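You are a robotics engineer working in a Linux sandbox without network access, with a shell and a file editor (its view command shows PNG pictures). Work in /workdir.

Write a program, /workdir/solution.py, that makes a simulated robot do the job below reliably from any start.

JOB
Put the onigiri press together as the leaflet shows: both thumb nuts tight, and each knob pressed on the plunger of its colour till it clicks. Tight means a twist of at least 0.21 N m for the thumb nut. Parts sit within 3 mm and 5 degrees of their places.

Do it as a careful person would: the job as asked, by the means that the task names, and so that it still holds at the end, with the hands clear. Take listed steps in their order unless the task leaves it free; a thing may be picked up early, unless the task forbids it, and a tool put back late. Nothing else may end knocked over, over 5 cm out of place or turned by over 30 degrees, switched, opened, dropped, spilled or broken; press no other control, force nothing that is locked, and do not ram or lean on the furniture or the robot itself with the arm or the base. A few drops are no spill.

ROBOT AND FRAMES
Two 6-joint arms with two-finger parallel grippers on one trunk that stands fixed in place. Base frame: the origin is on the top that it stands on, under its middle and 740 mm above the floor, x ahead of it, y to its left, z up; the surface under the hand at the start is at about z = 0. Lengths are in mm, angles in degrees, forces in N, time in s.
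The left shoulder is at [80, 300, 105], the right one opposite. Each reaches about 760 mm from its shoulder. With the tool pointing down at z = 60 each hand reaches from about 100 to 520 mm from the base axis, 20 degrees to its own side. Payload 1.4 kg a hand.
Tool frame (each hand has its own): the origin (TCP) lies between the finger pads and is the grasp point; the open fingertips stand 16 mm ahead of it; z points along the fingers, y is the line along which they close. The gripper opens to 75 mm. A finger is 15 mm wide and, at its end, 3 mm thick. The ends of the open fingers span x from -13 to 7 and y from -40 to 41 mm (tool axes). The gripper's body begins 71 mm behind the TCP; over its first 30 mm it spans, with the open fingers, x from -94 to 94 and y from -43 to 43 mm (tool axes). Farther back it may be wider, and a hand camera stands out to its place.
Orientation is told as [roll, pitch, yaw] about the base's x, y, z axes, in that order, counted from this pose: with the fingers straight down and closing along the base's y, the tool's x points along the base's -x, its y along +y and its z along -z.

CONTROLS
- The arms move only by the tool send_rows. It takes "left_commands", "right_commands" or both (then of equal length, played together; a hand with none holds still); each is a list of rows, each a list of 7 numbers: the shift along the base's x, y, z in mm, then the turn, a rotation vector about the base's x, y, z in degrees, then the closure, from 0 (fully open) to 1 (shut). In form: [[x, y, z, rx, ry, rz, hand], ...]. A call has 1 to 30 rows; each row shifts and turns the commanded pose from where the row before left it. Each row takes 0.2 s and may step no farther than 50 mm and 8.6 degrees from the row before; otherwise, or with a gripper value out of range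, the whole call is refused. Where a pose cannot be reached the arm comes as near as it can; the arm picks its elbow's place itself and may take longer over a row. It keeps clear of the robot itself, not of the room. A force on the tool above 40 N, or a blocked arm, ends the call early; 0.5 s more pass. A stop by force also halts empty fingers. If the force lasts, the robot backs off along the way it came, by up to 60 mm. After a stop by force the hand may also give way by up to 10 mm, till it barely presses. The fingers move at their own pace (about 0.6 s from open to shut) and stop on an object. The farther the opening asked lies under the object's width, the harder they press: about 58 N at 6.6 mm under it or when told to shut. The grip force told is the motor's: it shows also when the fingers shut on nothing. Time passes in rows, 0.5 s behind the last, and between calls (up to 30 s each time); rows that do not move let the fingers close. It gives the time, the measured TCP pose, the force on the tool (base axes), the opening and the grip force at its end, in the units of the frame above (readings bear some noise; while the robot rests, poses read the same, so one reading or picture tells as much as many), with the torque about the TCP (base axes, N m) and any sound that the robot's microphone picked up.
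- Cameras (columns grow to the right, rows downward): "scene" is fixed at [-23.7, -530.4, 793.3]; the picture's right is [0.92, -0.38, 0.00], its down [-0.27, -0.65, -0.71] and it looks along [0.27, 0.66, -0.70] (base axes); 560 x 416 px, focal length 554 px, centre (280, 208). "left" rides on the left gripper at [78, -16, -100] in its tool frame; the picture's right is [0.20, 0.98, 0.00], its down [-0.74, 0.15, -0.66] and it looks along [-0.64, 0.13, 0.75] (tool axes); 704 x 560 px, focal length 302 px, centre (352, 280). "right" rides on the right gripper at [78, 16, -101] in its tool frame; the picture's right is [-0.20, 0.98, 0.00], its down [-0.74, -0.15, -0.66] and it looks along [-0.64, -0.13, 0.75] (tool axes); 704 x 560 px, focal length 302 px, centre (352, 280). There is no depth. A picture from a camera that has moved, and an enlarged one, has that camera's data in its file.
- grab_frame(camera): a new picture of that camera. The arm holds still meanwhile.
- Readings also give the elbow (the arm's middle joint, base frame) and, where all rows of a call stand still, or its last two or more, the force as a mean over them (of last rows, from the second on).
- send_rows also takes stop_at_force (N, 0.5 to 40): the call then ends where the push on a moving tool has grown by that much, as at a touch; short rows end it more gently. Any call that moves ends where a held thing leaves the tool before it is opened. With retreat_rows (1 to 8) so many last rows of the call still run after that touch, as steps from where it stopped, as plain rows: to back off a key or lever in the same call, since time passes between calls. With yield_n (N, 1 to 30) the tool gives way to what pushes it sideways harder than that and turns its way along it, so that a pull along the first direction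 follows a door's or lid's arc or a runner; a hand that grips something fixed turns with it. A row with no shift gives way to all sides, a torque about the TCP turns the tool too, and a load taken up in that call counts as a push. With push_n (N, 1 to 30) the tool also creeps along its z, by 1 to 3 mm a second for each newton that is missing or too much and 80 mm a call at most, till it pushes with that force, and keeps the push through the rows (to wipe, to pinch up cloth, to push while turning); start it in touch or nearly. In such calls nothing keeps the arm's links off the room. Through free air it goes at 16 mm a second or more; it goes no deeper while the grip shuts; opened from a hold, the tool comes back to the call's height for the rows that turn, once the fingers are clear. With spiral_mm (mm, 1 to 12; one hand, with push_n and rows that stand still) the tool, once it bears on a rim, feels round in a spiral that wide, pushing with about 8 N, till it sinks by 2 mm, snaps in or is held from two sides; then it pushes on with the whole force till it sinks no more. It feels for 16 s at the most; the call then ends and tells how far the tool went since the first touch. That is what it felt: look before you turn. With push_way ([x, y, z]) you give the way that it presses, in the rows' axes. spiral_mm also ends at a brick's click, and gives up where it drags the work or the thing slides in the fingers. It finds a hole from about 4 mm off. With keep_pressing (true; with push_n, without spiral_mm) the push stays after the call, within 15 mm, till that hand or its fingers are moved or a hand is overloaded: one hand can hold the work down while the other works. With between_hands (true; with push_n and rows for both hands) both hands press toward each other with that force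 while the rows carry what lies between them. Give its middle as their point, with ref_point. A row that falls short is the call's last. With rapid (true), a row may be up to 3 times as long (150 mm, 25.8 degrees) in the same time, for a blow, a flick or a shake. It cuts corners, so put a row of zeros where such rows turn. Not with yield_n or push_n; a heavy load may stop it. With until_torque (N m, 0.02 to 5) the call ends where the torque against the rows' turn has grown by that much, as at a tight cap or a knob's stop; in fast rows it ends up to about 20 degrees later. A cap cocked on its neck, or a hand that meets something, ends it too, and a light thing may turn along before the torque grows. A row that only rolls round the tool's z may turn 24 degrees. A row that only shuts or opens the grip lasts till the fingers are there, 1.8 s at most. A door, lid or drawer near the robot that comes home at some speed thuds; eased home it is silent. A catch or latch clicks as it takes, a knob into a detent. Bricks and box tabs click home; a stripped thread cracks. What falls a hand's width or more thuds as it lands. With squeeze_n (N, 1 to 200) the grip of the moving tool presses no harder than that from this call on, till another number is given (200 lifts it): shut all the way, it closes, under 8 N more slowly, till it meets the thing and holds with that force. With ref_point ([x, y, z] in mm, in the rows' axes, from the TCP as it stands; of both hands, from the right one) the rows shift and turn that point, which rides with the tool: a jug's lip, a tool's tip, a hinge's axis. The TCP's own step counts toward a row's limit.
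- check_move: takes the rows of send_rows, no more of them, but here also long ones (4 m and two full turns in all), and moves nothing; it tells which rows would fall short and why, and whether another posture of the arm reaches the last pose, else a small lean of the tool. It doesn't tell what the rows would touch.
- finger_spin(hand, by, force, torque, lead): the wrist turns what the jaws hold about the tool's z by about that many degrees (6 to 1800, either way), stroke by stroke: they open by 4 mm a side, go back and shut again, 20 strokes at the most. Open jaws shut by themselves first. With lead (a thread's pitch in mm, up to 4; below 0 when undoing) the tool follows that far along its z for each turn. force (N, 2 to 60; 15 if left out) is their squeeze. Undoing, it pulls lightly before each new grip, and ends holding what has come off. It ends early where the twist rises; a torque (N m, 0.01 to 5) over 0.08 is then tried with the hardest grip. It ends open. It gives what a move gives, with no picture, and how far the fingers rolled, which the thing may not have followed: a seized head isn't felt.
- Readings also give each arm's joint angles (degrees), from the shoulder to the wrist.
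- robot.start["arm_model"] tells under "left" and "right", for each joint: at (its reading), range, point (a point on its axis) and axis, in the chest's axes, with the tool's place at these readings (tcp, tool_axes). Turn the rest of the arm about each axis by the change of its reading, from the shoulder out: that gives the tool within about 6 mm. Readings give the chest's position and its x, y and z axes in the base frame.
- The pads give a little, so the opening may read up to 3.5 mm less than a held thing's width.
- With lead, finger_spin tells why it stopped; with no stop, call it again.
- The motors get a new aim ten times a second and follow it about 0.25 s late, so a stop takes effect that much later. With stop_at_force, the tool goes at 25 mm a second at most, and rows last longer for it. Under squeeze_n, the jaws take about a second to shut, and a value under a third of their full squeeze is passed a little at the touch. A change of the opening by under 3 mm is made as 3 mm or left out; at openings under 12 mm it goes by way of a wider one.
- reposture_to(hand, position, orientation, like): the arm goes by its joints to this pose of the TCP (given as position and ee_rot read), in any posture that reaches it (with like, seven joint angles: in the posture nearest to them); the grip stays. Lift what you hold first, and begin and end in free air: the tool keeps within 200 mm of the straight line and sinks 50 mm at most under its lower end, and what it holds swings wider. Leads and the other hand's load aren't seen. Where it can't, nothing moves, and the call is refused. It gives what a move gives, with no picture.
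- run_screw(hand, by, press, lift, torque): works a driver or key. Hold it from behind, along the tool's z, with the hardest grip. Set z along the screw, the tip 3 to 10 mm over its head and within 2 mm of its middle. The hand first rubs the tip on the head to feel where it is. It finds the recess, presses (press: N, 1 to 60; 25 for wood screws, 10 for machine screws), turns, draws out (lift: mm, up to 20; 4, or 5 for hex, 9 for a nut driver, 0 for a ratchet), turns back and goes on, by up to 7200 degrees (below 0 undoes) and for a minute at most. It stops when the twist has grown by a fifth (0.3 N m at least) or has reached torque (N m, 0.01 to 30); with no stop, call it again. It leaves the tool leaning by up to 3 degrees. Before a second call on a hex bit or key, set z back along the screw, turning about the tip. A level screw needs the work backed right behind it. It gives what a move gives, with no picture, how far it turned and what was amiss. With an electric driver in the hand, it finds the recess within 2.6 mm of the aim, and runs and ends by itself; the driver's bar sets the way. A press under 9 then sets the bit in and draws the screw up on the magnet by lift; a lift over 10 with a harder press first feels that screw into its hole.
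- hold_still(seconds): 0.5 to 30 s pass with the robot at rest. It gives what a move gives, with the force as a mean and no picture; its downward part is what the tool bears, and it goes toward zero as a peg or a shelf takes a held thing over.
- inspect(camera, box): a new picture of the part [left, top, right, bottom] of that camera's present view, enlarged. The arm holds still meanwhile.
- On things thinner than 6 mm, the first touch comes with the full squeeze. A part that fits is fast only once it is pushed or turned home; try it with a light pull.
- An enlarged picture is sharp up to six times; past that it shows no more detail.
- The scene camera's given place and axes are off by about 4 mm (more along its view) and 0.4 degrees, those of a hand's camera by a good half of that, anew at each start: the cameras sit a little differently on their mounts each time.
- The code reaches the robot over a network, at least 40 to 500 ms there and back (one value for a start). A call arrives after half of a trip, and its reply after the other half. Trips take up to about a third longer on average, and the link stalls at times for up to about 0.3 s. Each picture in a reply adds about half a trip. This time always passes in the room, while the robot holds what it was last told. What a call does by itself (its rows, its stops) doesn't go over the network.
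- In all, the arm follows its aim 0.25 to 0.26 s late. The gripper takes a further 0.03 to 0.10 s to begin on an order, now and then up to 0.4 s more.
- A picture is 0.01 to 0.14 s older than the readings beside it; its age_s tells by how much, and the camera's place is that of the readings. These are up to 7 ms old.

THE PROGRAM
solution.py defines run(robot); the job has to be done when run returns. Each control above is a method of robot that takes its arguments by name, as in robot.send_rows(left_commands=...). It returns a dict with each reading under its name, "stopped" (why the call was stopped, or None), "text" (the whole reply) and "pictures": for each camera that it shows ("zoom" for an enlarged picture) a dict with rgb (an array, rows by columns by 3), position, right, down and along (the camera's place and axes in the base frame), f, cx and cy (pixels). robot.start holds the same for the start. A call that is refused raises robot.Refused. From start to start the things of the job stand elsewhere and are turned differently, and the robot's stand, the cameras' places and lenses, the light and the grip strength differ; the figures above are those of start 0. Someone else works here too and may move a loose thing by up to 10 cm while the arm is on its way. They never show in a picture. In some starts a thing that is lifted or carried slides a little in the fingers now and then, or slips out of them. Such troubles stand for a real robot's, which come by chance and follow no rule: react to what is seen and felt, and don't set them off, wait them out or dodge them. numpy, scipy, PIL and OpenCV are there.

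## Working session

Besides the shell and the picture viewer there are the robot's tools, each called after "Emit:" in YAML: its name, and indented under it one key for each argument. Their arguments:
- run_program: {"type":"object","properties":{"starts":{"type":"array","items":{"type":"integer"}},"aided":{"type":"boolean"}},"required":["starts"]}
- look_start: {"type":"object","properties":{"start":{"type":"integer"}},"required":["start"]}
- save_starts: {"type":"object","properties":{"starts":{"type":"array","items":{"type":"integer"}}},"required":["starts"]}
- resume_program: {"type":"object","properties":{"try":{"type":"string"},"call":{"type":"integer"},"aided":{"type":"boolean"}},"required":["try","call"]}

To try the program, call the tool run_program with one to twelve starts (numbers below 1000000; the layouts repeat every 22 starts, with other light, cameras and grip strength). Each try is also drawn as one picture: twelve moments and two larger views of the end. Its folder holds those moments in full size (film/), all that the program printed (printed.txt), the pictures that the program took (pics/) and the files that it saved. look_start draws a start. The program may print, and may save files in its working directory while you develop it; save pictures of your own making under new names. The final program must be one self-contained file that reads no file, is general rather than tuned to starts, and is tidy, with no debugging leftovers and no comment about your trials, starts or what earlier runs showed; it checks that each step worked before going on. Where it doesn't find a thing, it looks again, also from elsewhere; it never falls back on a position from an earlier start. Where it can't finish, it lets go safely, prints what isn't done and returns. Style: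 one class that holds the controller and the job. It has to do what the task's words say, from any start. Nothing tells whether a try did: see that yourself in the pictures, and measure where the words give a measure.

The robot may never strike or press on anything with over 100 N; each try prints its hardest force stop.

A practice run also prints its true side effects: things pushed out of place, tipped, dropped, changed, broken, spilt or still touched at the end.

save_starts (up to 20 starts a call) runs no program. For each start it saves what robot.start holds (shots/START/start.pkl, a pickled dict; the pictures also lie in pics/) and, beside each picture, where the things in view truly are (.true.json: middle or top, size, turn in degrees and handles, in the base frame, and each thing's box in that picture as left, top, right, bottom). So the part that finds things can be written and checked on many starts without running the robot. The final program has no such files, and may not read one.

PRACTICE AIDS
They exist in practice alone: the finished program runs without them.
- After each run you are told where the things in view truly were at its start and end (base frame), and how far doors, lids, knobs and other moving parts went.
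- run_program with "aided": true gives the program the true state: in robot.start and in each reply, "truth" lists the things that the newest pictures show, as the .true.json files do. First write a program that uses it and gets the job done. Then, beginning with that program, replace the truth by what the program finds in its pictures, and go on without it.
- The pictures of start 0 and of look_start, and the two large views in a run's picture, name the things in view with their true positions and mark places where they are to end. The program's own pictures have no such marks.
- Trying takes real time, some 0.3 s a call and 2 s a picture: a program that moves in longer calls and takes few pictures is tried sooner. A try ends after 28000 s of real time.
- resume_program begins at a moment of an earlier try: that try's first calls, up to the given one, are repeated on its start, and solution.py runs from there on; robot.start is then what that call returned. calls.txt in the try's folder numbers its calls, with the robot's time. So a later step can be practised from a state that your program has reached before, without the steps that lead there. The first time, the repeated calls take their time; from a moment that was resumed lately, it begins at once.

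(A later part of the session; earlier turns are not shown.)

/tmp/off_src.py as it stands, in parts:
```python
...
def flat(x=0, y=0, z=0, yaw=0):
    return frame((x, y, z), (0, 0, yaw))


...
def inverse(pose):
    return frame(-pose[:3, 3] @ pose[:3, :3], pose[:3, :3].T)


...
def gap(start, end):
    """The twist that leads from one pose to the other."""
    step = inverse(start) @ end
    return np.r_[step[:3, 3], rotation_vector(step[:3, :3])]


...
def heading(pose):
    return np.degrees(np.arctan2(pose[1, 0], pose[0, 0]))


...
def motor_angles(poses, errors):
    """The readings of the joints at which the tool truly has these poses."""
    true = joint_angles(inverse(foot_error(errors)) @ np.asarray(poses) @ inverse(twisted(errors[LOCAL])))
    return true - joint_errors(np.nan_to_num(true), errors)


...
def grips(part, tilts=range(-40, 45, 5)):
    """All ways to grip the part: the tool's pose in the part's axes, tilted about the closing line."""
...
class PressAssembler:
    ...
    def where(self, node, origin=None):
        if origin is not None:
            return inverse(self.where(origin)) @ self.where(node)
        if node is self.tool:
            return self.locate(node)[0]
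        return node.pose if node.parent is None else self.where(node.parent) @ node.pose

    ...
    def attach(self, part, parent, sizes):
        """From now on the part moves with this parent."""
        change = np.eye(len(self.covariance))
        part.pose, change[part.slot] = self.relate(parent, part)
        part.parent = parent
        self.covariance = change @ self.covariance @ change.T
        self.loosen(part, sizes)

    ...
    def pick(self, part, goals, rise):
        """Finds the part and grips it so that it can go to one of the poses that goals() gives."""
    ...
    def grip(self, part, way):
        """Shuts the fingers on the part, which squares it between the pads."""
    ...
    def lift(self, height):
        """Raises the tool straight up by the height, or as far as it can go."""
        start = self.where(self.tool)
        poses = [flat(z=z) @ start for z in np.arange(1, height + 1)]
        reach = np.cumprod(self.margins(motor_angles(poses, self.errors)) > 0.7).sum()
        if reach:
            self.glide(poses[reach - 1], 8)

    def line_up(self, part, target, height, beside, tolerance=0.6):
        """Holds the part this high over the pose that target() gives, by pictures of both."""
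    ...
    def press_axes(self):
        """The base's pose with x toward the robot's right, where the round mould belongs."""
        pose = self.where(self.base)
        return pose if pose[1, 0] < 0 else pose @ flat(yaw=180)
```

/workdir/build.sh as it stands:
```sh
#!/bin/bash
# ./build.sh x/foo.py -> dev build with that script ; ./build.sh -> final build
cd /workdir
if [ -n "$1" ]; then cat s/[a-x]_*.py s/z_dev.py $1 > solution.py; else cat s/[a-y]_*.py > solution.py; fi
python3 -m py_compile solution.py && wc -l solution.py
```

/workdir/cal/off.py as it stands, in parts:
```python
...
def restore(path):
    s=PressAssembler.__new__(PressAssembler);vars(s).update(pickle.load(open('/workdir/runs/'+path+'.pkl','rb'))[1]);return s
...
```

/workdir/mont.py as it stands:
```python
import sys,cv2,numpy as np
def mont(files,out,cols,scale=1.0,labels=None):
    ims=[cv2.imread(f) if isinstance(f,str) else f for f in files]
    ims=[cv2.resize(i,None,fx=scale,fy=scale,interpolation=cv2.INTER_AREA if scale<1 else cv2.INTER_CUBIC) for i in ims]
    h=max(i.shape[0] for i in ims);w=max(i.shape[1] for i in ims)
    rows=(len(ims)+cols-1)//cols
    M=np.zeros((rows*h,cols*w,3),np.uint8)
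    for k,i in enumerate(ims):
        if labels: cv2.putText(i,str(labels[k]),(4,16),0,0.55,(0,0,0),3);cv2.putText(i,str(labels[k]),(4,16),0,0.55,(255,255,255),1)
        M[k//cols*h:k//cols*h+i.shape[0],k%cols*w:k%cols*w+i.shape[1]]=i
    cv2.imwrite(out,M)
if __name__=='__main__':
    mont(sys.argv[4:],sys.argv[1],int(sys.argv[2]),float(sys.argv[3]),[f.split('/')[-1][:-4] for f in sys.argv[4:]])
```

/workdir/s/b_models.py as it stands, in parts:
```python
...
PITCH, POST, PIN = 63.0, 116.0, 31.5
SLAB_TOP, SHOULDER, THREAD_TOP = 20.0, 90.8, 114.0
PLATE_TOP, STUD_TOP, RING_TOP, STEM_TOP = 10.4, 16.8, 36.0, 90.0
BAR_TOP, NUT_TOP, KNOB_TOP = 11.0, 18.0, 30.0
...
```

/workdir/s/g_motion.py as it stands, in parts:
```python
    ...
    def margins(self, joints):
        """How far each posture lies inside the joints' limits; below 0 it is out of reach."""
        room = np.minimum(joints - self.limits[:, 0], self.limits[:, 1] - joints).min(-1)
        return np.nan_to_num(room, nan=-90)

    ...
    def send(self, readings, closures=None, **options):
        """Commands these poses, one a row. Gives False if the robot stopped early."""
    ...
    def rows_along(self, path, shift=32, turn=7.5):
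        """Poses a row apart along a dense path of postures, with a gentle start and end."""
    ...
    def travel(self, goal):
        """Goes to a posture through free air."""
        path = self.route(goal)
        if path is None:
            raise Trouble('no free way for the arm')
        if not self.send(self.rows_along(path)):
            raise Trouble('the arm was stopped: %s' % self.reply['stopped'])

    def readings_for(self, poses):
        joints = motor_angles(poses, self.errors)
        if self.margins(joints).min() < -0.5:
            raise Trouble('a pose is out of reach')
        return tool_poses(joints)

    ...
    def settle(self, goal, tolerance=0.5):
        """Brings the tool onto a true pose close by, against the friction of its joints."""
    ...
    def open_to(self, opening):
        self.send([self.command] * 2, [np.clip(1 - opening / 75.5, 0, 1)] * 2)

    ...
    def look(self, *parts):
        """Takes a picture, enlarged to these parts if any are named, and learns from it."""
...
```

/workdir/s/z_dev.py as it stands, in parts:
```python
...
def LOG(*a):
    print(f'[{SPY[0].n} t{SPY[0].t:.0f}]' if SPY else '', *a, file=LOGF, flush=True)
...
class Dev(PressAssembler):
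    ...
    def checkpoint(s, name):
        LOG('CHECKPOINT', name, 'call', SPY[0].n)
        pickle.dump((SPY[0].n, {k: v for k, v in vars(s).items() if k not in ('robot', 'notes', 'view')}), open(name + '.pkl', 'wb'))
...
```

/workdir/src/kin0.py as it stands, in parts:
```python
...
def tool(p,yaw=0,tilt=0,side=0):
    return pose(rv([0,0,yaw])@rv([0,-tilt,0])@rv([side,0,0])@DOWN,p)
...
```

Emit:
run_program:
  starts: [5]

```text
start 5: the program ran to its end; ended at 280 s after 194 calls; force stops 0; side effects: none; picture: runs/016_start5/film.png
truly, at the start (base frame, mm): onigiri press base middle [364.0, 183.0, 57.0], turned -90.0 degrees; mould plate middle [465.0, 170.0, 9.0], turned -88.0 degrees; heart ring middle [187.0, 376.0, 18.0], turned 123.0 degrees; heart plunger middle [105.0, 135.0, 45.0], turned 74.0 degrees; triangle ring middle [101.0, 58.0, 18.0], turned 153.0 degrees; triangle plunger middle [253.0, 5.0, 45.0], turned -172.0 degrees; round ring middle [212.0, 185.0, 18.0], turned -95.0 degrees; round plunger middle [186.0, -77.0, 45.0], turned -74.0 degrees; guide bar middle [534.0, 145.0, 6.0], turned -89.0 degrees; pink knob middle [266.0, 109.0, 15.0], turned 69.0 degrees; yellow knob middle [375.0, 359.0, 15.0], turned -156.0 degrees; green knob middle [229.0, 274.0, 15.0], turned 94.0 degrees; thumb nut middle [509.0, 396.0, 9.0], turned -7.0 degrees; thumb nut middle [519.0, 315.0, 9.0], turned 105.0 degrees; green divider middle [320.0, -275.0, 25.0], turned -90.0 degrees; green divider middle [320.0, -235.0, 25.0], turned -90.0 degrees
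truly, at the end (base frame, mm): onigiri press base middle [364.0, 183.0, 57.0], turned -90.0 degrees; mould plate middle [364.0, 182.0, 29.0], turned -90.0 degrees; heart ring middle [363.0, 245.0, 49.0], turned -89.0 degrees; heart plunger middle [363.0, 245.0, 82.0], turned -89.0 degrees; triangle ring middle [362.0, 179.0, 49.0], turned 150.0 degrees; triangle plunger middle [368.0, 183.0, 82.0], turned -89.0 degrees; round ring middle [365.0, 119.0, 49.0], turned 11.0 degrees; round plunger middle [365.0, 119.0, 82.0], turned -30.0 degrees; guide bar middle [365.0, 183.0, 97.0], turned -89.0 degrees; pink knob middle [266.0, 109.0, 15.0], turned 69.0 degrees; yellow knob middle [375.0, 359.0, 15.0], turned -156.0 degrees; green knob middle [229.0, 274.0, 15.0], turned 94.0 degrees; thumb nut middle [509.0, 396.0, 9.0], turned -7.0 degrees; thumb nut middle [519.0, 315.0, 9.0], turned 105.0 degrees; pink band middle [240.0, -390.0, 50.0], turned -90.0 degrees; bento box middle [370.0, -425.0, 23.0], turned -90.0 degrees
```

View /workdir/runs/016_start5/film.png

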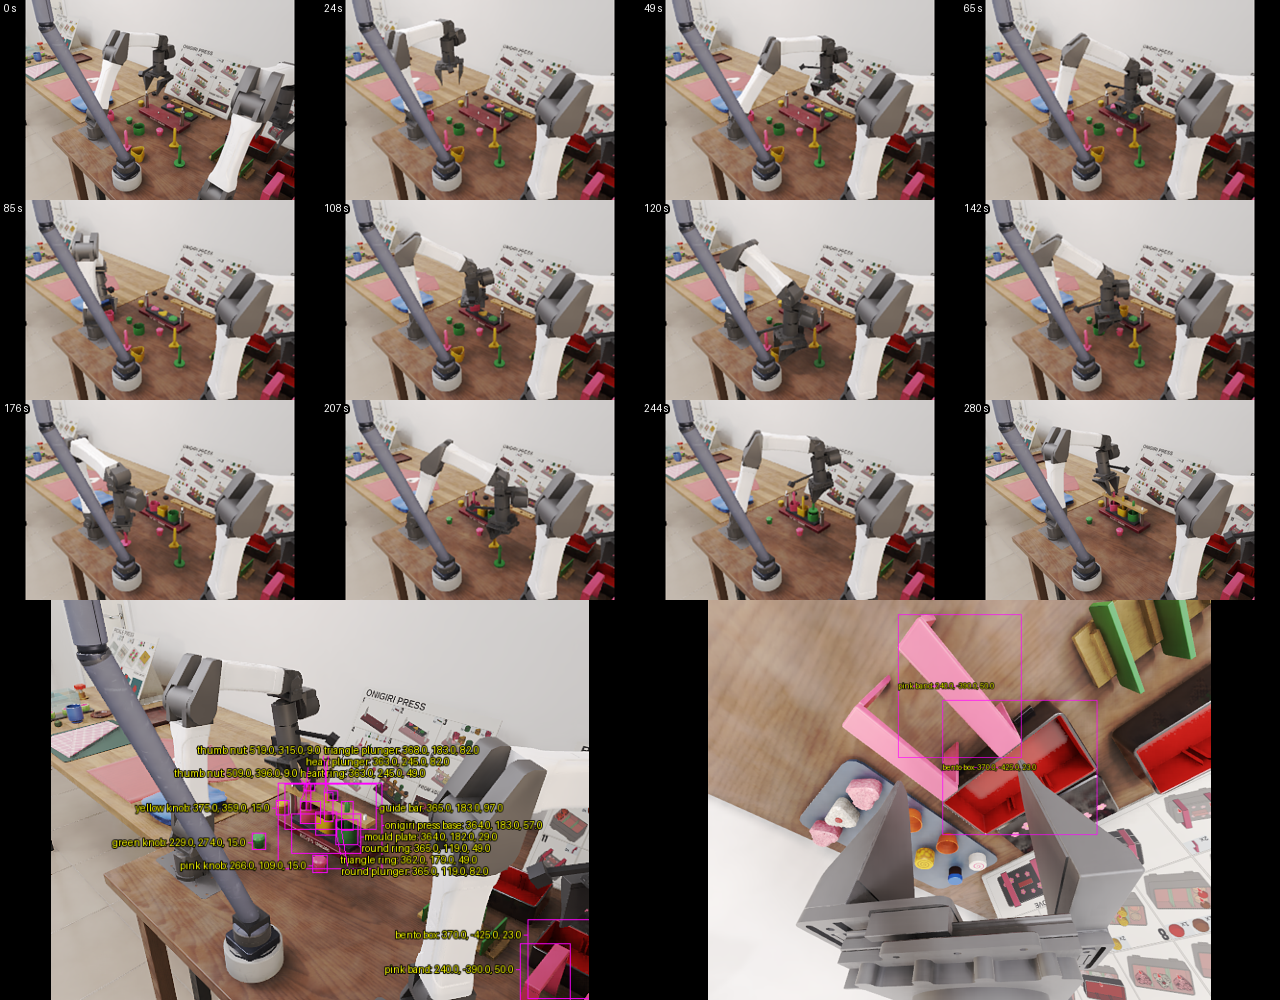

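```bash
cd /workdir; grep -v "  look" runs/016_start5/log.txt | cut -c1-200 | head -70
```

```text
[21 t41] survey True 8 cpu 10.792687877
[21 t41] CHECKPOINT survey call 21
[32 t58] plan mould plate 0 68.0 1.86 width 55.5 56.0
[41 t68] line_up mould plate 13 [ 0.44 -0.01 -0.19 -0.12 -0.18 -0.03] hand [  -0.61   -0.19   17.48    0.21 -179.94   -0.14]
[42 t69] lowered [-0.35 -0.35  0.45 -0.07 -0.12  0.05] [-0.5, -0.5, 0.7] None [ 0.86  1.14  1.43 -0.06  0.13  0.03]
[45 t72] placed mould plate [ 0.1  -0.44  0.75  0.14 -0.03  0.1 ]
[45 t72] CHECKPOINT plate call 45
[54 t87] plan heart ring -25 72.04 1.55 width 47.2 48.04
[65 t103] line_up heart ring 9.5 [ 0.11  0.68 -0.27  0.25 -0.14  0.2 ] hand [-14.67  -5.53  28.48  65.86 142.35  15.57]
[66 t105] lowered [-0.61 -0.9   0.78  0.1  -0.06  0.21] [-1.0, 0.4, 0.5] None [-0.45  0.85  1.83  0.03 -0.04  0.24]
[69 t108] placed heart ring [-0.23 -0.61  0.6  -0.21 -0.2   0.09]
[78 t122] plan triangle ring -5 73.14 1.25 width 48.2 49.14
[85 t130] line_up triangle ring 9.5 [-0.04  0.22  0.09  0.11  0.08 -0.07] hand [ -4.84   3.81  29.81  87.95 152.35   4.29]
[86 t132] lowered [-0.18  0.41  2.41 -0.09  0.03 -0.07] [0.3, 0.1, 0.3] None [-0.5   0.1   3.37 -0.07  0.1  -0.07]
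[89 t135] placed triangle ring [-0.31  0.67  1.77 -0.21 -0.35 -0.17]
[96 t145] plan round ring 0 74 0.31 width 48.8 50
[103 t154] line_up round ring 9.5 [-0.07  0.56  0.21  0.13 -0.07 -0.08] hand [ -3.57  -0.03  29.87  46.82 173.49   0.14]
[104 t156] lowered [ 0.08 -0.67  1.   -0.08  0.02 -0.11] [0.4, 0.2, 0.1] None [-0.6   0.01  2.03 -0.12  0.02 -0.12]
[107 t159] placed round ring [-0.4  -0.27  0.19  0.09  0.92 -0.24]
[107 t159] CHECKPOINT rings call 107
[116 t174] plan heart plunger 5 36 0.55 width 10.8 12
[127 t189] line_up heart plunger 32.6 [ 0.26  0.51  1.09  0.05 -0.1   0.32] hand [  0.89  -0.03  58.61 172.83 -45.92  -6.39]
[128 t192] lowered [-1.14  0.65  1.78  0.26 -0.04  0.27] [0.8, 0.4, 0.2] None [ 0.29  0.07  2.82 -0.25  0.09  0.26]
[131 t196] placed heart plunger [-0.13  0.38  1.13  0.31  0.31  0.87]
[142 t211] plan triangle plunger 5 36 0.29 width 10.5 12
[150 t220] line_up triangle plunger 32.6 [-0.09  0.36  0.38  0.05 -0.13 -0.01] hand [   1.32   -0.06   58.57 -172.67  -46.36    6.16]
[151 t223] lowered [-0.74 -0.59  1.54  0.07  0.11  0.01] [0.8, 0.3, -0.1] None [ 0.67  1.71  2.5  -0.13  0.08 -0.01]
[154 t227] placed triangle plunger [0.63 0.23 0.62 0.05 0.07 0.19]
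[162 t238] plan round plunger 10 36 0.23 width 10.5 12
[170 t247] line_up round plunger 32.6 [-0.12  0.19  0.24 -0.16 -0.1   0.03] hand [   7.17   -0.21   59.23 -104.86 -136.64    8.31]
[171 t250] lowered [ 0.43 -0.38  1.23 -0.24 -0.08 -0.04] [0.8, -0.5, 0.0] None [ 0.24  0.69  2.27 -0.02  0.27 -0.06]
[174 t254] placed round plunger [ 0.34  0.1   0.82  0.08 -0.17 -0.18]
[174 t254] CHECKPOINT plungers call 174
[182 t266] plan guide bar -10 44.0 3.58 width 31.5 32.0
[190 t274] line_up guide bar 39 [-0.28  0.63 -0.06  0.15  0.02  0.08] hand [ 62.37  -0.35  27.53   0.27 170.5   -0.55]
[191 t277] lowered [-0.22  0.24  1.99 -0.35 -0.14 -0.06] [1.2, 1.3, 0.6] None [-0.04 -0.12  3.14 -0.36  0.17 -0.16]
[194 t280] placed guide bar [0.07 0.11 1.59 0.23 0.25 0.03]
[194 t280] CHECKPOINT bar call 194
[194 t280]      base sure [356.16 181.91  -0.07   0.14   0.13  90.47]
[194 t280]      mould plate sure [355.97 181.47  20.34   0.2    0.03 -89.44]
[194 t280]      guide bar sure [356.32 181.97  92.32   0.12   0.51  90.49]
[194 t280]      heart ring sure [354.69 244.46  31.05  -0.08   0.27 -89.47]
[194 t280]      heart plunger sure [355.28 244.5   38.22   0.27   0.1  -88.71]
[194 t280]      pink knob sure [257.57 107.68  -0.33   0.03   0.03  -0.3 ]
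[194 t280]      triangle ring sure [355.79 181.77  31.13   0.12  -0.22  30.48]
[194 t280]      triangle plunger sure [355.24 181.93  38.06  -0.29  -0.27 150.68]
[194 t280]      yellow knob sure [366.56 357.96  -0.03   0.05  -0.    -1.19]
[194 t280]      round ring sure [356.97 118.25  30.84  -0.33   0.13 105.55]
[194 t280]      round plunger sure [357.14 118.59  38.    -0.17  -0.18  45.38]
[194 t280]      green knob sure [220.14 273.53  -0.04   0.04   0.05  -1.36]
[194 t280]      first thumb nut sure [511.07 314.64   0.02  -0.01   0.    12.75]
[194 t280]      second thumb nut sure [500.89 394.98   0.02  -0.01  -0.    16.61]
[194 t280]     errors [-0.03 -0.09 -0.02  1.85 -0.08  1.26  0.05  0.01  0.45 -0.27  0.88 -3.26  0.04 -0.59  0.   -0.27  0.07  0.26  0.07 -0.09  0.08] cam [-1.84  2.09 -2.68 -0.03 -0.18 -0.04]
```

```bash
cd /workdir; sed -i 's/PLATE_TOP, STUD_TOP, RING_TOP, STEM_TOP = 10.4, 16.8, 36.0, 90.0/PLATE_TOP, STUD_TOP, RING_TOP, STEM_TOP = 10.7, 17.0, 36.0, 90.0/' s/b_models.py
cat > x/n1.py <<'E'
def run(robot):
    a = Dev.restore(robot, '016_start5/bar')
    try:
        P = a.parts; nut = P['first thumb nut']
        LOG(a.limits.T)
        seat = lambda: a.press_axes() @ flat(-POST, 0, THREAD_TOP)
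        turns = np.arange(0, 360, 15)
        plan = a.pick(nut, lambda: [seat() @ flat(yaw=t) for t in turns], 12)
        target = lambda: seat() @ flat(yaw=turns[plan.goal])
        LOG('plan', plan.way.tilt, a.width)
        a.lift(25); a.look(nut)
        a.travel(motor_angles([flat(z=15) @ target() @ inverse(nut.pose)], a.errors)[0])
        a.look()
        a.line_up(nut, target, 4, [])
        a.checkpoint('over')
        def rep(w):
            r = a.reply
            LOG(w, 'nut', gap(target(), a.where(nut)), 'F', r['left_contact_force'], 'T', r['left_torque'], 'lag', gap(a.tool.reading, a.command), r['left_opening'], a.tool.joints)
        rep('over')
        for k in range(8):
            ok = a.send([flat(z=-2) @ a.command], stop_at_force=10); rep('down')
            if not ok or a.reply['left_contact_force'][2] > 5: break
        a.look(nut); rep('looked')
        a.checkpoint('down')
    except Exception:
        LOG(traceback.format_exc()); a.checkpoint('error')
E
./build.sh x/n1.py
```

```text
1424 solution.py
```

Emit:
resume_program:
  try: "016_start5"
  call: 194

```text
start 5: the program ran to its end; ended at 309 s after 27 calls; force stops 0; side effects: press nut1 is still touched; picture: runs/017_start5/film.png
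truly, at the start (base frame, mm): onigiri press base middle [364.0, 183.0, 57.0], turned -90.0 degrees; mould plate middle [465.0, 170.0, 9.0], turned -88.0 degrees; heart ring middle [187.0, 376.0, 18.0], turned 123.0 degrees; heart plunger middle [105.0, 135.0, 45.0], turned 74.0 degrees; triangle ring middle [101.0, 58.0, 18.0], turned 153.0 degrees; triangle plunger middle [253.0, 5.0, 45.0], turned -172.0 degrees; round ring middle [212.0, 185.0, 18.0], turned -95.0 degrees; round plunger middle [186.0, -77.0, 45.0], turned -74.0 degrees; guide bar middle [534.0, 145.0, 6.0], turned -89.0 degrees; pink knob middle [266.0, 109.0, 15.0], turned 69.0 degrees; yellow knob middle [375.0, 359.0, 15.0], turned -156.0 degrees; green knob middle [229.0, 274.0, 15.0], turned 94.0 degrees; thumb nut middle [509.0, 396.0, 9.0], turned -7.0 degrees; thumb nut middle [519.0, 315.0, 9.0], turned 105.0 degrees; green divider middle [320.0, -275.0, 25.0], turned -90.0 degrees; green divider middle [320.0, -235.0, 25.0], turned -90.0 degrees
truly, at the end (base frame, mm): onigiri press base middle [364.0, 183.0, 57.0], turned -90.0 degrees; mould plate middle [364.0, 182.0, 29.0], turned -89.0 degrees; heart ring middle [363.0, 245.0, 49.0], turned -89.0 degrees; heart plunger middle [363.0, 245.0, 82.0], turned -89.0 degrees; triangle ring middle [362.0, 179.0, 49.0], turned 150.0 degrees; triangle plunger middle [367.0, 183.0, 82.0], turned -89.0 degrees; round ring middle [365.0, 119.0, 49.0], turned 11.0 degrees; round plunger middle [365.0, 119.0, 82.0], turned -29.0 degrees; guide bar middle [365.0, 183.0, 97.0], turned -89.0 degrees; pink knob middle [266.0, 109.0, 15.0], turned 69.0 degrees; yellow knob middle [375.0, 359.0, 15.0], turned -156.0 degrees; green knob middle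 [229.0, 274.0, 15.0], turned 94.0 degrees; thumb nut middle [509.0, 396.0, 9.0], turned -7.0 degrees; thumb nut middle [363.0, 299.0, 119.0], turned 120.0 degrees; pink band middle [240.0, -390.0, 50.0], turned -90.0 degrees; bento box middle [370.0, -425.0, 23.0], turned -90.0 degrees
```

```bash
cd /workdir; cut -c1-230 runs/017_start5/log.txt; ls runs/017_start5 runs/017_start5/pics | head -40
```

```text
[194 t0] [[-148.  -88.    2.  -88.    2. -118.]
 [ 173.  118.  175.   88.  178.  118.]]
[196 t285]   look x1.0 0.2s firthunut q0.85 v1.0; secthunut q0.59 v1.0
[198 t287]   look x3.3 0.1s firthunut q0.87 v1.0
[201 t291] plan 10 27.8
[203 t292]   look x3.3 0.1s firthunut q0.85 v0.6
[205 t295]   look x1.0 0.2s bas q0.66 v0.3; guibar q0.89 v0.6; hearin q0.78 v0.5; heaplu q0.77 v0.3; tririn q0.90 v0.5; triplu q0.73 v0.3; yelkno q0.82 v1.0; firthunut q0.81 v0.6
[211 t300]   look x3.3 0.1s yelkno q0.73 v0.7; firthunut q0.89 v0.6
[211 t300] line_up first thumb nut 4 [-1.21 -0.19  0.02 -0.06 -0.04 -0.  ] hand [  -0.07   -0.19   19.7   -33.5  -166.83    2.9 ]
[213 t302]   look x3.3 0.1s yelkno q0.73 v0.6; firthunut q0.88 v0.6
[213 t302] line_up first thumb nut 4 [-0.58 -0.35  0.47 -0.15 -0.13  0.05] hand [  -0.08   -0.2    19.72  -33.52 -166.82    2.9 ]
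[213 t302] CHECKPOINT over call 213
[213 t302] over nut [-0.59 -0.34  4.47 -0.15 -0.13  0.05] F [-2.1, -0.6, -1.4] T [-0.01, -0.02, 0.01] lag [-1.01  0.74  0.08 -0.11 -0.06 -0.22] 27.8 [ 0.38  5.28 94.9  68.17 91.49  6.69]
[214 t303] down nut [ 0.26 -0.27  4.1  -0.17 -0.18  0.09] F [-0.1, -0.5, 0.9] T [-0.01, 0.01, -0.03] lag [ 0.04  0.32  1.53 -0.1   0.   -0.17] 27.8 [ 0.29  5.37 94.89 68.03 91.48  6.65]
[215 t304] down nut [ 0.6  -0.18  2.8  -0.3  -0.23  0.07] F [-0.6, -0.1, 1.0] T [0.0, 0.03, 0.0] lag [ 0.41  0.05  2.17 -0.2   0.1  -0.17] 27.8 [ 0.19  5.29 95.28 67.61 91.38  6.54]
[216 t305] down nut [ 0.55 -0.22  0.81 -0.17 -0.18  0.09] F [0.6, 0.5, 0.4] T [-0.01, 0.03, 0.02] lag [ 0.4   0.14  2.17 -0.1   0.   -0.17] 27.8 [ 0.25  5.37 95.64 67.28 91.48  6.61]
[217 t306] down nut [ 0.59 -0.36 -0.09 -0.17 -0.18 -0.01] F [-1.4, 0.0, 1.8] T [-0.01, 0.02, 0.02] lag [ 0.71  0.25  3.23 -0.12  0.   -0.27] 27.8 [ 0.27  5.38 95.83 67.08 91.46  6.53]
[218 t307] down nut [-0.01  0.83 -4.18 -0.   -0.04  0.11] F [-3.8, -0.8, -1.5] T [-0.04, -0.14, 0.02] lag [-0.72 -0.57  1.38 -0.   -0.2  -0.17] 27.8 [ 0.18  5.31 96.84 66.35 91.54  6.55]
[219 t308] down nut [-0.32  0.45 -4.19 -0.04 -0.14  0.01] F [1.7, -0.7, 3.0] T [-0.09, 0.24, 0.01] lag [-0.46 -0.09  3.37 -0.02 -0.1  -0.27] 27.8 [ 0.28  5.19 96.97 66.24 91.55  6.55]
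[220 t308] down nut [-0.29  0.39 -4.3  -0.21 -0.28 -0.01] F [2.8, 0.5, 5.1] T [-0.06, 0.4, 0.03] lag [-0.06 -0.09  5.23 -0.12  0.1  -0.27] 27.8 [ 0.24  5.   97.21 65.98 91.47  6.5 ]
[221 t308]   look x3.3 0.1s yelkno q0.75 v0.8 c0.6; firthunut q0.91 v0.6
[221 t308] looked nut [-0.5   0.49 -4.12 -0.14 -0.31  0.06] F [2.8, 0.5, 5.1] T [-0.06, 0.4, 0.03] lag [-0.38 -0.08  5.39 -0.04  0.12 -0.21] 27.8 [ 0.29  4.91 97.28 65.99 91.56  6.6 ]
[221 t308] CHECKPOINT down call 221
runs/017_start5:
calls.txt
down.pkl
film
film.png
fit0196.jpg
fit0198.jpg
fit0203.jpg
fit0205.jpg
fit0211.jpg
fit0213.jpg
fit0221.jpg
log.txt
over.pkl
pics
printed.txt
solution.py

runs/017_start5/pics:
226_zoom.json
226_zoom.png
228_left.json
228_left.png
230_zoom.json
230_zoom.png
236_zoom.json
236_zoom.png
238_left.json
238_left.png
244_zoom.json
244_zoom.png
246_zoom.json
246_zoom.png
255_zoom.json
255_zoom.png
```

```bash
cd /workdir; python3 mont.py v/m.png 3 0.6 runs/017_start5/pics/238_left.png runs/017_start5/pics/246_zoom.png runs/017_start5/pics/255_zoom.png
```

```text
(no output)
```

View /workdir/v/m.png

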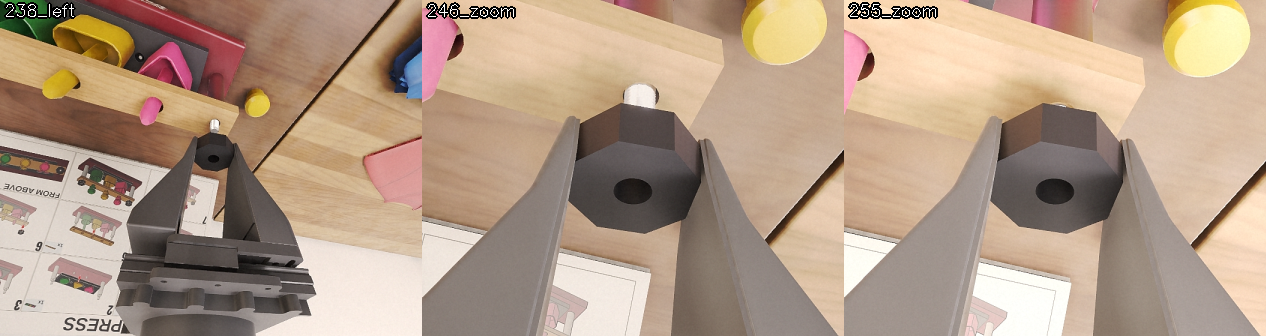

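```bash
cd /workdir; cat > x/n2.py <<'E'
def run(robot):
    a = Dev.restore(robot, '017_start5/down')
    try:
        P = a.parts; nut = P['first thumb nut']
        axis = a.press_axes() @ flat(-POST, 0, 0)
        def rep(w):
            r = a.reply; n = inverse(axis) @ a.where(nut)
            LOG(w, 'nut', n[:3, 3], round(heading(n)), 'F', r['left_contact_force'], 'T', r['left_torque'], 'lag', gap(a.tool.reading, a.command), r['left_opening'], r['left_grasp_force'], round(a.tool.joints[5]))
        def spin(angle, bias=3):
            n = inverse(axis) @ a.where(nut)
            poses = [axis @ flat(0, 0, n[2, 3] - bias, heading(n) + t) @ inverse(nut.pose) for t in np.linspace(0, angle, int(abs(angle) / 7.5) + 2)[1:]]
            if a.margins(motor_angles(poses, a.errors)).min() < 1: return False
            a.send(a.readings_for(poses), until_torque=0.3); rep('spin'); return not a.reply['stopped']
        rep('start')
        while spin(-35): pass
        a.look(nut); rep('looked')
        for k in range(5):
            a.attach(nut, a.base, [.3] * 6)
            a.open_to(42)
            n = inverse(axis) @ a.where(nut)
            ways = [w for w in grips(nut, [0])]
            cur = motor_angles([axis @ flat(0, 0, n[2, 3], heading(n)) @ w.pose for w in ways], a.errors)
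            i = int(np.nanargmin(np.where(a.margins(cur) > 2, cur[:, 5], np.nan))); way = ways[i]
            G = axis @ flat(0, 0, n[2, 3], heading(n)) @ way.pose
            a.send(a.rows_along(np.array([motor_angles([axis @ flat(0, 0, n[2, 3], heading(n) - t) @ way.pose], a.errors)[0] for t in np.linspace(a.tool.joints[5] - cur[i, 5], 0, 60)])))
            a.look(nut); LOG('free nut', (inverse(axis) @ a.where(nut))[:3, 3], heading(inverse(axis) @ a.where(nut)), a.tool.joints)
            a.settle(a.where(nut) @ way.pose, 0.8)
            LOG('grip', a.grip(nut, way)); rep('gripped')
            while spin(-70): pass
            if a.reply['stopped']: break
        a.look(nut); rep('looked')
        a.checkpoint('spun')
    except Exception:
        LOG(traceback.format_exc()); a.checkpoint('error')
E
./build.sh x/n2.py
```

```text
1432 solution.py
```

Emit:
resume_program:
  try: "017_start5"
  call: 221

```text
start 5: the program ran to its end; ended at 340 s after 28 calls; force stops 0; side effects: press nut1 is still touched; picture: runs/018_start5/film.png
truly, at the start (base frame, mm): onigiri press base middle [364.0, 183.0, 57.0], turned -90.0 degrees; mould plate middle [465.0, 170.0, 9.0], turned -88.0 degrees; heart ring middle [187.0, 376.0, 18.0], turned 123.0 degrees; heart plunger middle [105.0, 135.0, 45.0], turned 74.0 degrees; triangle ring middle [101.0, 58.0, 18.0], turned 153.0 degrees; triangle plunger middle [253.0, 5.0, 45.0], turned -172.0 degrees; round ring middle [212.0, 185.0, 18.0], turned -95.0 degrees; round plunger middle [186.0, -77.0, 45.0], turned -74.0 degrees; guide bar middle [534.0, 145.0, 6.0], turned -89.0 degrees; pink knob middle [266.0, 109.0, 15.0], turned 69.0 degrees; yellow knob middle [375.0, 359.0,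 15.0], turned -156.0 degrees; green knob middle [229.0, 274.0, 15.0], turned 94.0 degrees; thumb nut middle [509.0, 396.0, 9.0], turned -7.0 degrees; thumb nut middle [519.0, 315.0, 9.0], turned 105.0 degrees; green divider middle [320.0, -275.0, 25.0], turned -90.0 degrees; green divider middle [320.0, -235.0, 25.0], turned -90.0 degrees
truly, at the end (base frame, mm): onigiri press base middle [364.0, 183.0, 57.0], turned -90.0 degrees; mould plate middle [364.0, 182.0, 29.0], turned -89.0 degrees; heart ring middle [363.0, 245.0, 49.0], turned -89.0 degrees; heart plunger middle [363.0, 245.0, 82.0], turned -89.0 degrees; triangle ring middle [362.0, 179.0, 49.0], turned 150.0 degrees; triangle plunger middle [367.0, 183.0, 82.0], turned -89.0 degrees; round ring middle [365.0, 119.0, 49.0], turned 11.0 degrees; round plunger middle [365.0, 119.0, 82.0], turned -29.0 degrees; guide bar middle [365.0, 183.0, 97.0], turned -89.0 degrees; pink knob middle [266.0, 109.0, 15.0], turned 69.0 degrees; yellow knob middle [375.0, 359.0, 15.0], turned -156.0 degrees; green knob middle [229.0, 274.0, 15.0], turned 94.0 degrees; thumb nut middle [509.0, 396.0, 9.0], turned -7.0 degrees; thumb nut middle [363.0, 299.0, 118.0], turned 17.0 degrees; pink band middle [240.0, -390.0, 50.0], turned -90.0 degrees; bento box middle [370.0, -425.0, 23.0], turned -90.0 degrees
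```

```bash
cd /workdir; cut -c1-230 runs/018_start5/log.txt
```

```text
[221 t0] start nut [ -0.17  -0.68 109.88] 120 F [2.8, 0.5, 5.1] T [-0.06, 0.4, 0.03] lag [-0.38 -0.08  5.39 -0.04  0.12 -0.21] 27.8 55.5 7
[222 t310] spin nut [  0.16  -0.6  109.68] 86 F [-0.8, -0.3, 1.9] T [0.13, 0.17, 0.05] lag [0.29 0.33 2.83 0.03 0.22 0.59] 27.8 56.0 -26
[223 t312] spin nut [  0.49  -0.66 109.47] 51 F [-0.1, -0.8, 1.6] T [0.13, 0.28, 0.07] lag [0.65 0.65 2.77 0.26 0.46 0.31] 27.8 55.7 -60
[224 t314] spin nut [  0.46  -0.78 109.4 ] 16 F [-1.0, 0.2, -0.3] T [-0.2, 0.29, 0.09] lag [0.98 0.56 2.86 0.38 0.26 0.27] 27.8 56.2 -95
[225 t314]   look x3.3 0.3s firthunut q0.83 v0.6
[225 t314] looked nut [  0.55  -0.2  109.73] 16 F [-1.0, 0.2, -0.3] T [-0.2, 0.29, 0.09] lag [ 1.07 -0.02  3.14  0.49  0.27  0.32] 27.8 56.2 -95
[228 t317]   look x3.3 0.2s tririn q0.89 v0.3; firthunut q0.90 v1.0
[228 t317] free nut [  0.5   -0.16 109.74] 16.497561773483913 [  8.71   6.14  96.66  75.97  89.87 -88.23]
[230 t320] grip True
[230 t320] gripped nut [  0.49  -0.25 109.74] 16 F [0.4, -0.4, -0.3] T [0.0, 0.06, -0.03] lag [-0.08 -1.11  0.12 -0.21 -0.01 -0.17] 27.8 56.1 -88
[233 t322]   look x3.3 0.2s tririn q0.90 v0.3; firthunut q0.88 v1.0
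[233 t322] free nut [  0.14  -0.26 109.7 ] 16.51402636254259 [  8.62   5.51  97.44  75.47  89.89 -88.41]
[234 t324] grip True
[234 t324] gripped nut [  0.14  -0.22 109.7 ] 16 F [0.1, 0.4, 0.1] T [0.0, 0.03, -0.01] lag [-0.33  0.04 -0.09 -0.01 -0.11 -0.21] 27.8 55.8 -89
[237 t326]   look x3.3 0.2s tririn q0.90 v0.3; firthunut q0.89 v1.0
[237 t326] free nut [  0.11  -0.22 109.74] 16.4102586597552 [  8.62   5.6   97.36  75.55  89.95 -88.6 ]
[238 t328] grip True
[238 t328] gripped nut [  0.1   -0.27 109.74] 16 F [0.5, -0.1, 0.6] T [-0.01, -0.04, -0.04] lag [-0.28  0.08 -0.05  0.   -0.09 -0.21] 27.8 56.4 -89
[241 t331]   look x3.3 0.2s tririn q0.92 v0.3; firthunut q0.91 v1.0
[241 t331] free nut [  0.31  -0.3  109.9 ] 16.39280169173558 [  8.69   5.59  97.34  75.62  89.96 -88.76]
[242 t333] grip True
[242 t333] gripped nut [  0.27  -0.59 109.9 ] 16 F [-0.6, -0.3, 1.1] T [0.03, -0.04, 0.02] lag [-0.33  0.45  0.03  0.01 -0.08 -0.11] 27.8 55.9 -89
[245 t335]   look x3.3 0.2s tririn q0.92 v0.3; firthunut q0.90 v1.0
[245 t335] free nut [  0.28  -0.33 109.91] 16.3208434829438 [  8.7    5.61  97.13  75.76  89.96 -88.9 ]
[248 t339] grip True
[248 t339] gripped nut [  0.29  -0.29 109.91] 16 F [1.1, 0.1, 1.4] T [-0.03, 0.08, 0.0] lag [-0.68 -0.83  1.12  0.05 -0.07 -0.4 ] 27.8 55.8 -89
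[249 t339]   look x3.3 0.2s firthunut q0.88 v0.6
[249 t339] looked nut [  0.22   0.   109.62] 16 F [1.1, 0.1, 1.4] T [-0.03, 0.08, 0.0] lag [-0.62 -1.19  0.96  0.21  0.01 -0.38] 27.8 55.8 -89
[249 t339] CHECKPOINT spun call 249
```

```bash
cd /workdir; python3 - <<'E'
t=open('x/n2.py').read()
t=t.replace("'017_start5/down'","'018_start5/spun'").replace("        while spin(-35): pass\n        a.look(nut); rep('looked')\n","")
t=t.replace("np.nanargmin","np.nanargmax").replace("range(5)","range(14)")
t=t.replace("while spin(-70): pass","spin(-(a.tool.joints[5] + 108))").replace("LOG('grip', a.grip(nut, way)); rep('gripped')","a.grip(nut, way)")
t=t.replace("heading(n) - t)","heading(n) + t)")
t=t.replace("if a.reply['stopped']: break","if a.reply['stopped']: break\n            a.checkpoint('s%d' % k)")
open('x/n2.py','w').write(t)
E
./build.sh x/n2.py
```

```text
1431 solution.py
```

Emit:
resume_program:
  try: "018_start5"
  call: 249

```text
start 5: the program ran to its end; ended at 541 s after 87 calls; force stops 0; side effects: press nut1 is still touched; picture: runs/019_start5/film.png
truly, at the start (base frame, mm): onigiri press base middle [364.0, 183.0, 57.0], turned -90.0 degrees; mould plate middle [465.0, 170.0, 9.0], turned -88.0 degrees; heart ring middle [187.0, 376.0, 18.0], turned 123.0 degrees; heart plunger middle [105.0, 135.0, 45.0], turned 74.0 degrees; triangle ring middle [101.0, 58.0, 18.0], turned 153.0 degrees; triangle plunger middle [253.0, 5.0, 45.0], turned -172.0 degrees; round ring middle [212.0, 185.0, 18.0], turned -95.0 degrees; round plunger middle [186.0, -77.0, 45.0], turned -74.0 degrees; guide bar middle [534.0, 145.0, 6.0], turned -89.0 degrees; pink knob middle [266.0, 109.0, 15.0], turned 69.0 degrees; yellow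 knob middle [375.0, 359.0, 15.0], turned -156.0 degrees; green knob middle [229.0, 274.0, 15.0], turned 94.0 degrees; thumb nut middle [509.0, 396.0, 9.0], turned -7.0 degrees; thumb nut middle [519.0, 315.0, 9.0], turned 105.0 degrees; green divider middle [320.0, -275.0, 25.0], turned -90.0 degrees; green divider middle [320.0, -235.0, 25.0], turned -90.0 degrees
truly, at the end (base frame, mm): onigiri press base middle [364.0, 183.0, 57.0], turned -90.0 degrees; mould plate middle [364.0, 182.0, 29.0], turned -89.0 degrees; heart ring middle [363.0, 246.0, 49.0], turned -89.0 degrees; heart plunger middle [363.0, 245.0, 82.0], turned -89.0 degrees; triangle ring middle [362.0, 179.0, 49.0], turned 150.0 degrees; triangle plunger middle [368.0, 183.0, 82.0], turned -89.0 degrees; round ring middle [365.0, 119.0, 49.0], turned 12.0 degrees; round plunger middle [365.0, 119.0, 82.0], turned -29.0 degrees; guide bar middle [365.0, 183.0, 97.0], turned -89.0 degrees; pink knob middle [266.0, 109.0, 15.0], turned 69.0 degrees; yellow knob middle [375.0, 359.0, 15.0], turned -156.0 degrees; green knob middle [229.0, 274.0, 15.0], turned 94.0 degrees; thumb nut middle [509.0, 396.0, 9.0], turned -7.0 degrees; thumb nut middle [363.0, 299.0, 111.0], turned 111.0 degrees; pink band middle [240.0, -390.0, 50.0], turned -90.0 degrees; bento box middle [370.0, -425.0, 23.0], turned -90.0 degrees
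```

```bash
cd /workdir; grep -v " look x" runs/019_start5/log.txt | cut -c1-230
```

```text
[249 t0] start nut [  0.26   0.01 109.62] 16 F [1.1, 0.1, 1.4] T [-0.03, 0.08, 0.0] lag [-0.62 -1.19  0.96  0.21  0.01 -0.38] 27.8 55.8 -89
[252 t347] free nut [ -0.03  -0.33 109.77] 16.563922979374293 [-7.13  7.51 95.32 75.95 89.94 75.39]
[255 t355] spin nut [ -0.91  -0.18 109.06] -167 F [-2.8, -0.2, 0.4] T [0.02, -0.05, 0.12] lag [-1.03  0.38  2.21 -0.12 -0.32  0.32] 27.8 56.0 -92
[255 t355] CHECKPOINT s0 call 255
[258 t362] free nut [ -0.38  -0.41 109.05] -166.75320392557313 [-6.92  8.3  94.6  75.98 90.04 72.22]
[261 t371] spin nut [ -0.97  -0.13 108.61] 13 F [1.5, -1.2, 3.9] T [0.15, 0.19, 0.1] lag [-0.67  0.16  2.54 -0.09 -0.17  0.01] 27.8 56.4 -92
[261 t371] CHECKPOINT s1 call 261
[264 t379] free nut [ -0.61  -0.29 108.37] 13.029866247194471 [-6.89  8.07 95.1  75.55 89.93 71.69]
[268 t388] spin nut [  0.44  -0.24 107.73] -167 F [1.9, -1.3, 5.2] T [0.02, 0.07, 0.07] lag [ 0.63  0.03  2.42  0.   -0.08  0.61] 27.8 56.1 -91
[268 t388] CHECKPOINT s2 call 268
[271 t396] free nut [ -0.09  -0.4  107.85] -166.42464752694332 [-6.88  8.06 95.35 75.44 89.9  72.14]
[274 t404] spin nut [ -1.35  -0.46 107.16] 13 F [-0.3, 0.5, 0.9] T [-0.01, 0.03, 0.06] lag [-1.24  0.69  2.35  0.09 -0.59  0.33] 27.8 56.1 -92
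[274 t404] CHECKPOINT s3 call 274
[277 t412] free nut [ -0.56  -0.49 107.03] 13.205974639985419 [-6.95  8.05 95.7  75.3  90.   72.2 ]
[280 t420] spin nut [ -0.27  -0.21 106.24] -167 F [3.6, -0.4, 3.4] T [0.06, 0.1, 0.11] lag [-0.03  0.03  2.21  0.08  0.16  0.57] 27.8 56.1 -92
[280 t420] CHECKPOINT s4 call 280
[283 t428] free nut [ -0.48  -0.44 106.54] -166.92257469094866 [-6.85  8.1  95.66 75.15 89.96 72.14]
[288 t438] spin nut [  0.3   -0.21 106.05] 13 F [1.9, -0.1, 3.0] T [0.08, 0.17, 0.06] lag [ 0.34  0.11  2.44  0.09 -0.11  0.23] 27.8 55.9 -92
[288 t438] CHECKPOINT s5 call 288
[291 t445] free nut [  0.2   -0.5  106.08] 13.226743632392548 [-6.69  8.07 95.86 75.11 90.05 72.47]
[294 t454] spin nut [ -0.06  -0.18 105.31] -167 F [1.9, 1.4, 3.9] T [-0.35, 0.05, 0.03] lag [ 0.    0.2   2.25  0.09 -0.17  0.75] 27.8 55.9 -91
[294 t454] CHECKPOINT s6 call 294
[297 t461] free nut [ -0.16  -0.44 105.52] -166.16217102527906 [-7.02  7.82 96.28 74.93 89.88 72.66]
[304 t473] spin nut [  0.71  -0.32 104.94] 14 F [2.0, 0.5, 4.8] T [-0.33, 0.07, 0.05] lag [ 0.76  0.16  2.35 -0.02 -0.03  0.89] 27.8 55.3 -91
[304 t473] CHECKPOINT s7 call 304
[307 t481] free nut [  0.1   -0.52 105.01] 13.917034338915409 [-6.78  7.79 96.39 74.86 90.   72.77]
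[311 t490] spin nut [  0.7   -0.48 104.18] -166 F [1.9, 0.2, 2.9] T [-0.18, 0.26, 0.04] lag [ 0.54  0.31  2.16 -0.12  0.04  0.79] 27.8 56.1 -91
[311 t490] CHECKPOINT s8 call 311
[314 t497] free nut [ -0.04  -0.54 104.33] -166.33755152624474 [-6.7   8.01 96.52 74.67 89.91 73.06]
[319 t508] spin nut [  0.93  -0.31 103.78] 13 F [2.8, 0.8, 5.1] T [-0.2, 0.38, 0.09] lag [ 0.8   0.06  2.47  0.11 -0.18  0.29] 27.8 56.0 -91
[319 t508] CHECKPOINT s9 call 319
[322 t516] free nut [  0.69  -0.47 103.73] 13.351147150250688 [-6.55  7.78 96.78 74.25 89.95 72.84]
[325 t524] spin nut [ -0.75  -0.21 102.63] -166 F [-0.2, -0.4, 0.0] T [0.23, -0.1, 0.03] lag [-0.6   0.34  1.96  0.09 -0.57  0.91] 27.8 56.3 -91
[325 t524] CHECKPOINT s10 call 325
[328 t531] free nut [ -0.57  -0.35 102.63] -166.09688428231598 [-6.71  7.47 97.31 73.94 90.   73.29]
[335 t541]    < send_rows stopped in row 13 (left hand): the torque grew by the amount asked; the commanded pose is now the measured one stopped in row 13 (left hand): the torque grew by the amount asked; the commanded pose is now
[335 t541] spin nut [  0.06  -0.23 102.38] 110 F [0.3, -1.1, -0.5] T [0.17, -0.09, -0.07] lag [0. 0. 0. 0. 0. 0.] 27.8 56.4 -3
[336 t541] looked nut [ -0.1   -0.44 102.17] 110 F [0.3, -1.1, -0.5] T [0.17, -0.09, -0.07] lag [ 0.16  0.09 -0.25  0.09  0.01 -0.  ] 27.8 56.4 -3
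[336 t541] CHECKPOINT spun call 336
```

```bash
cd /workdir
cat > x/n3.py <<'E'
def run(robot):
    a = Dev.restore(robot, '019_start5/spun')
    try:
        P = a.parts; nut = P['first thumb nut']
        axis = a.press_axes() @ flat(-POST, 0, 0)
        def rep(w):
            r = a.reply; n = inverse(axis) @ a.where(nut)
            LOG(w, 'nut', n[:3, 3], round(heading(n), 1), 'F', r['left_contact_force'], 'T', r['left_torque'], 'lag', gap(a.tool.reading, a.command), r['left_opening'], r['left_grasp_force'], [k for k in r if 'sound' in k])
        n = inverse(axis) @ a.where(nut)
        for t in np.arange(1, 24, 1.5):
            a.send(a.readings_for([axis @ flat(0, 0, n[2, 3] - 3, heading(n) - t) @ inverse(nut.pose)] * 3)); rep(t)
            if a.reply['stopped']: break
        LOG(a.reply['text'])
        a.look(); rep('looked')
    except Exception:
        LOG(traceback.format_exc()); a.checkpoint('error')
E
./build.sh x/n3.py
```

```text
1414 solution.py
```

Emit:
resume_program:
  try: "019_start5"
  call: 336

```text
start 5: the program ran to its end; ended at 563 s after 17 calls; force stops 0; side effects: press nut1 is still touched; picture: runs/020_start5/film.png
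truly, at the start (base frame, mm): onigiri press base middle [364.0, 183.0, 57.0], turned -90.0 degrees; mould plate middle [465.0, 170.0, 9.0], turned -88.0 degrees; heart ring middle [187.0, 376.0, 18.0], turned 123.0 degrees; heart plunger middle [105.0, 135.0, 45.0], turned 74.0 degrees; triangle ring middle [101.0, 58.0, 18.0], turned 153.0 degrees; triangle plunger middle [253.0, 5.0, 45.0], turned -172.0 degrees; round ring middle [212.0, 185.0, 18.0], turned -95.0 degrees; round plunger middle [186.0, -77.0, 45.0], turned -74.0 degrees; guide bar middle [534.0, 145.0, 6.0], turned -89.0 degrees; pink knob middle [266.0, 109.0, 15.0], turned 69.0 degrees; yellow knob middle [375.0, 359.0, 15.0], turned -156.0 degrees; green knob middle [229.0, 274.0, 15.0], turned 94.0 degrees; thumb nut middle [509.0, 396.0, 9.0], turned -7.0 degrees; thumb nut middle [519.0, 315.0, 9.0], turned 105.0 degrees; green divider middle [320.0, -275.0, 25.0], turned -90.0 degrees; green divider middle [320.0, -235.0, 25.0], turned -90.0 degrees
truly, at the end (base frame, mm): onigiri press base middle [364.0, 183.0, 57.0], turned -90.0 degrees; mould plate middle [364.0, 182.0, 29.0], turned -89.0 degrees; heart ring middle [363.0, 246.0, 49.0], turned -89.0 degrees; heart plunger middle [363.0, 245.0, 82.0], turned -89.0 degrees; triangle ring middle [362.0, 179.0, 49.0], turned 150.0 degrees; triangle plunger middle [368.0, 183.0, 82.0], turned -89.0 degrees; round ring middle [365.0, 119.0, 49.0], turned 12.0 degrees; round plunger middle [365.0, 119.0, 82.0], turned -29.0 degrees; guide bar middle [365.0, 183.0, 97.0], turned -89.0 degrees; pink knob middle [266.0, 109.0, 15.0], turned 69.0 degrees; yellow knob middle [375.0, 359.0, 15.0], turned -156.0 degrees; green knob middle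 [229.0, 274.0, 15.0], turned 94.0 degrees; thumb nut middle [509.0, 396.0, 9.0], turned -7.0 degrees; thumb nut middle [363.0, 299.0, 111.0], turned 94.0 degrees; pink band middle [240.0, -390.0, 50.0], turned -90.0 degrees; bento box middle [370.0, -425.0, 23.0], turned -90.0 degrees
```

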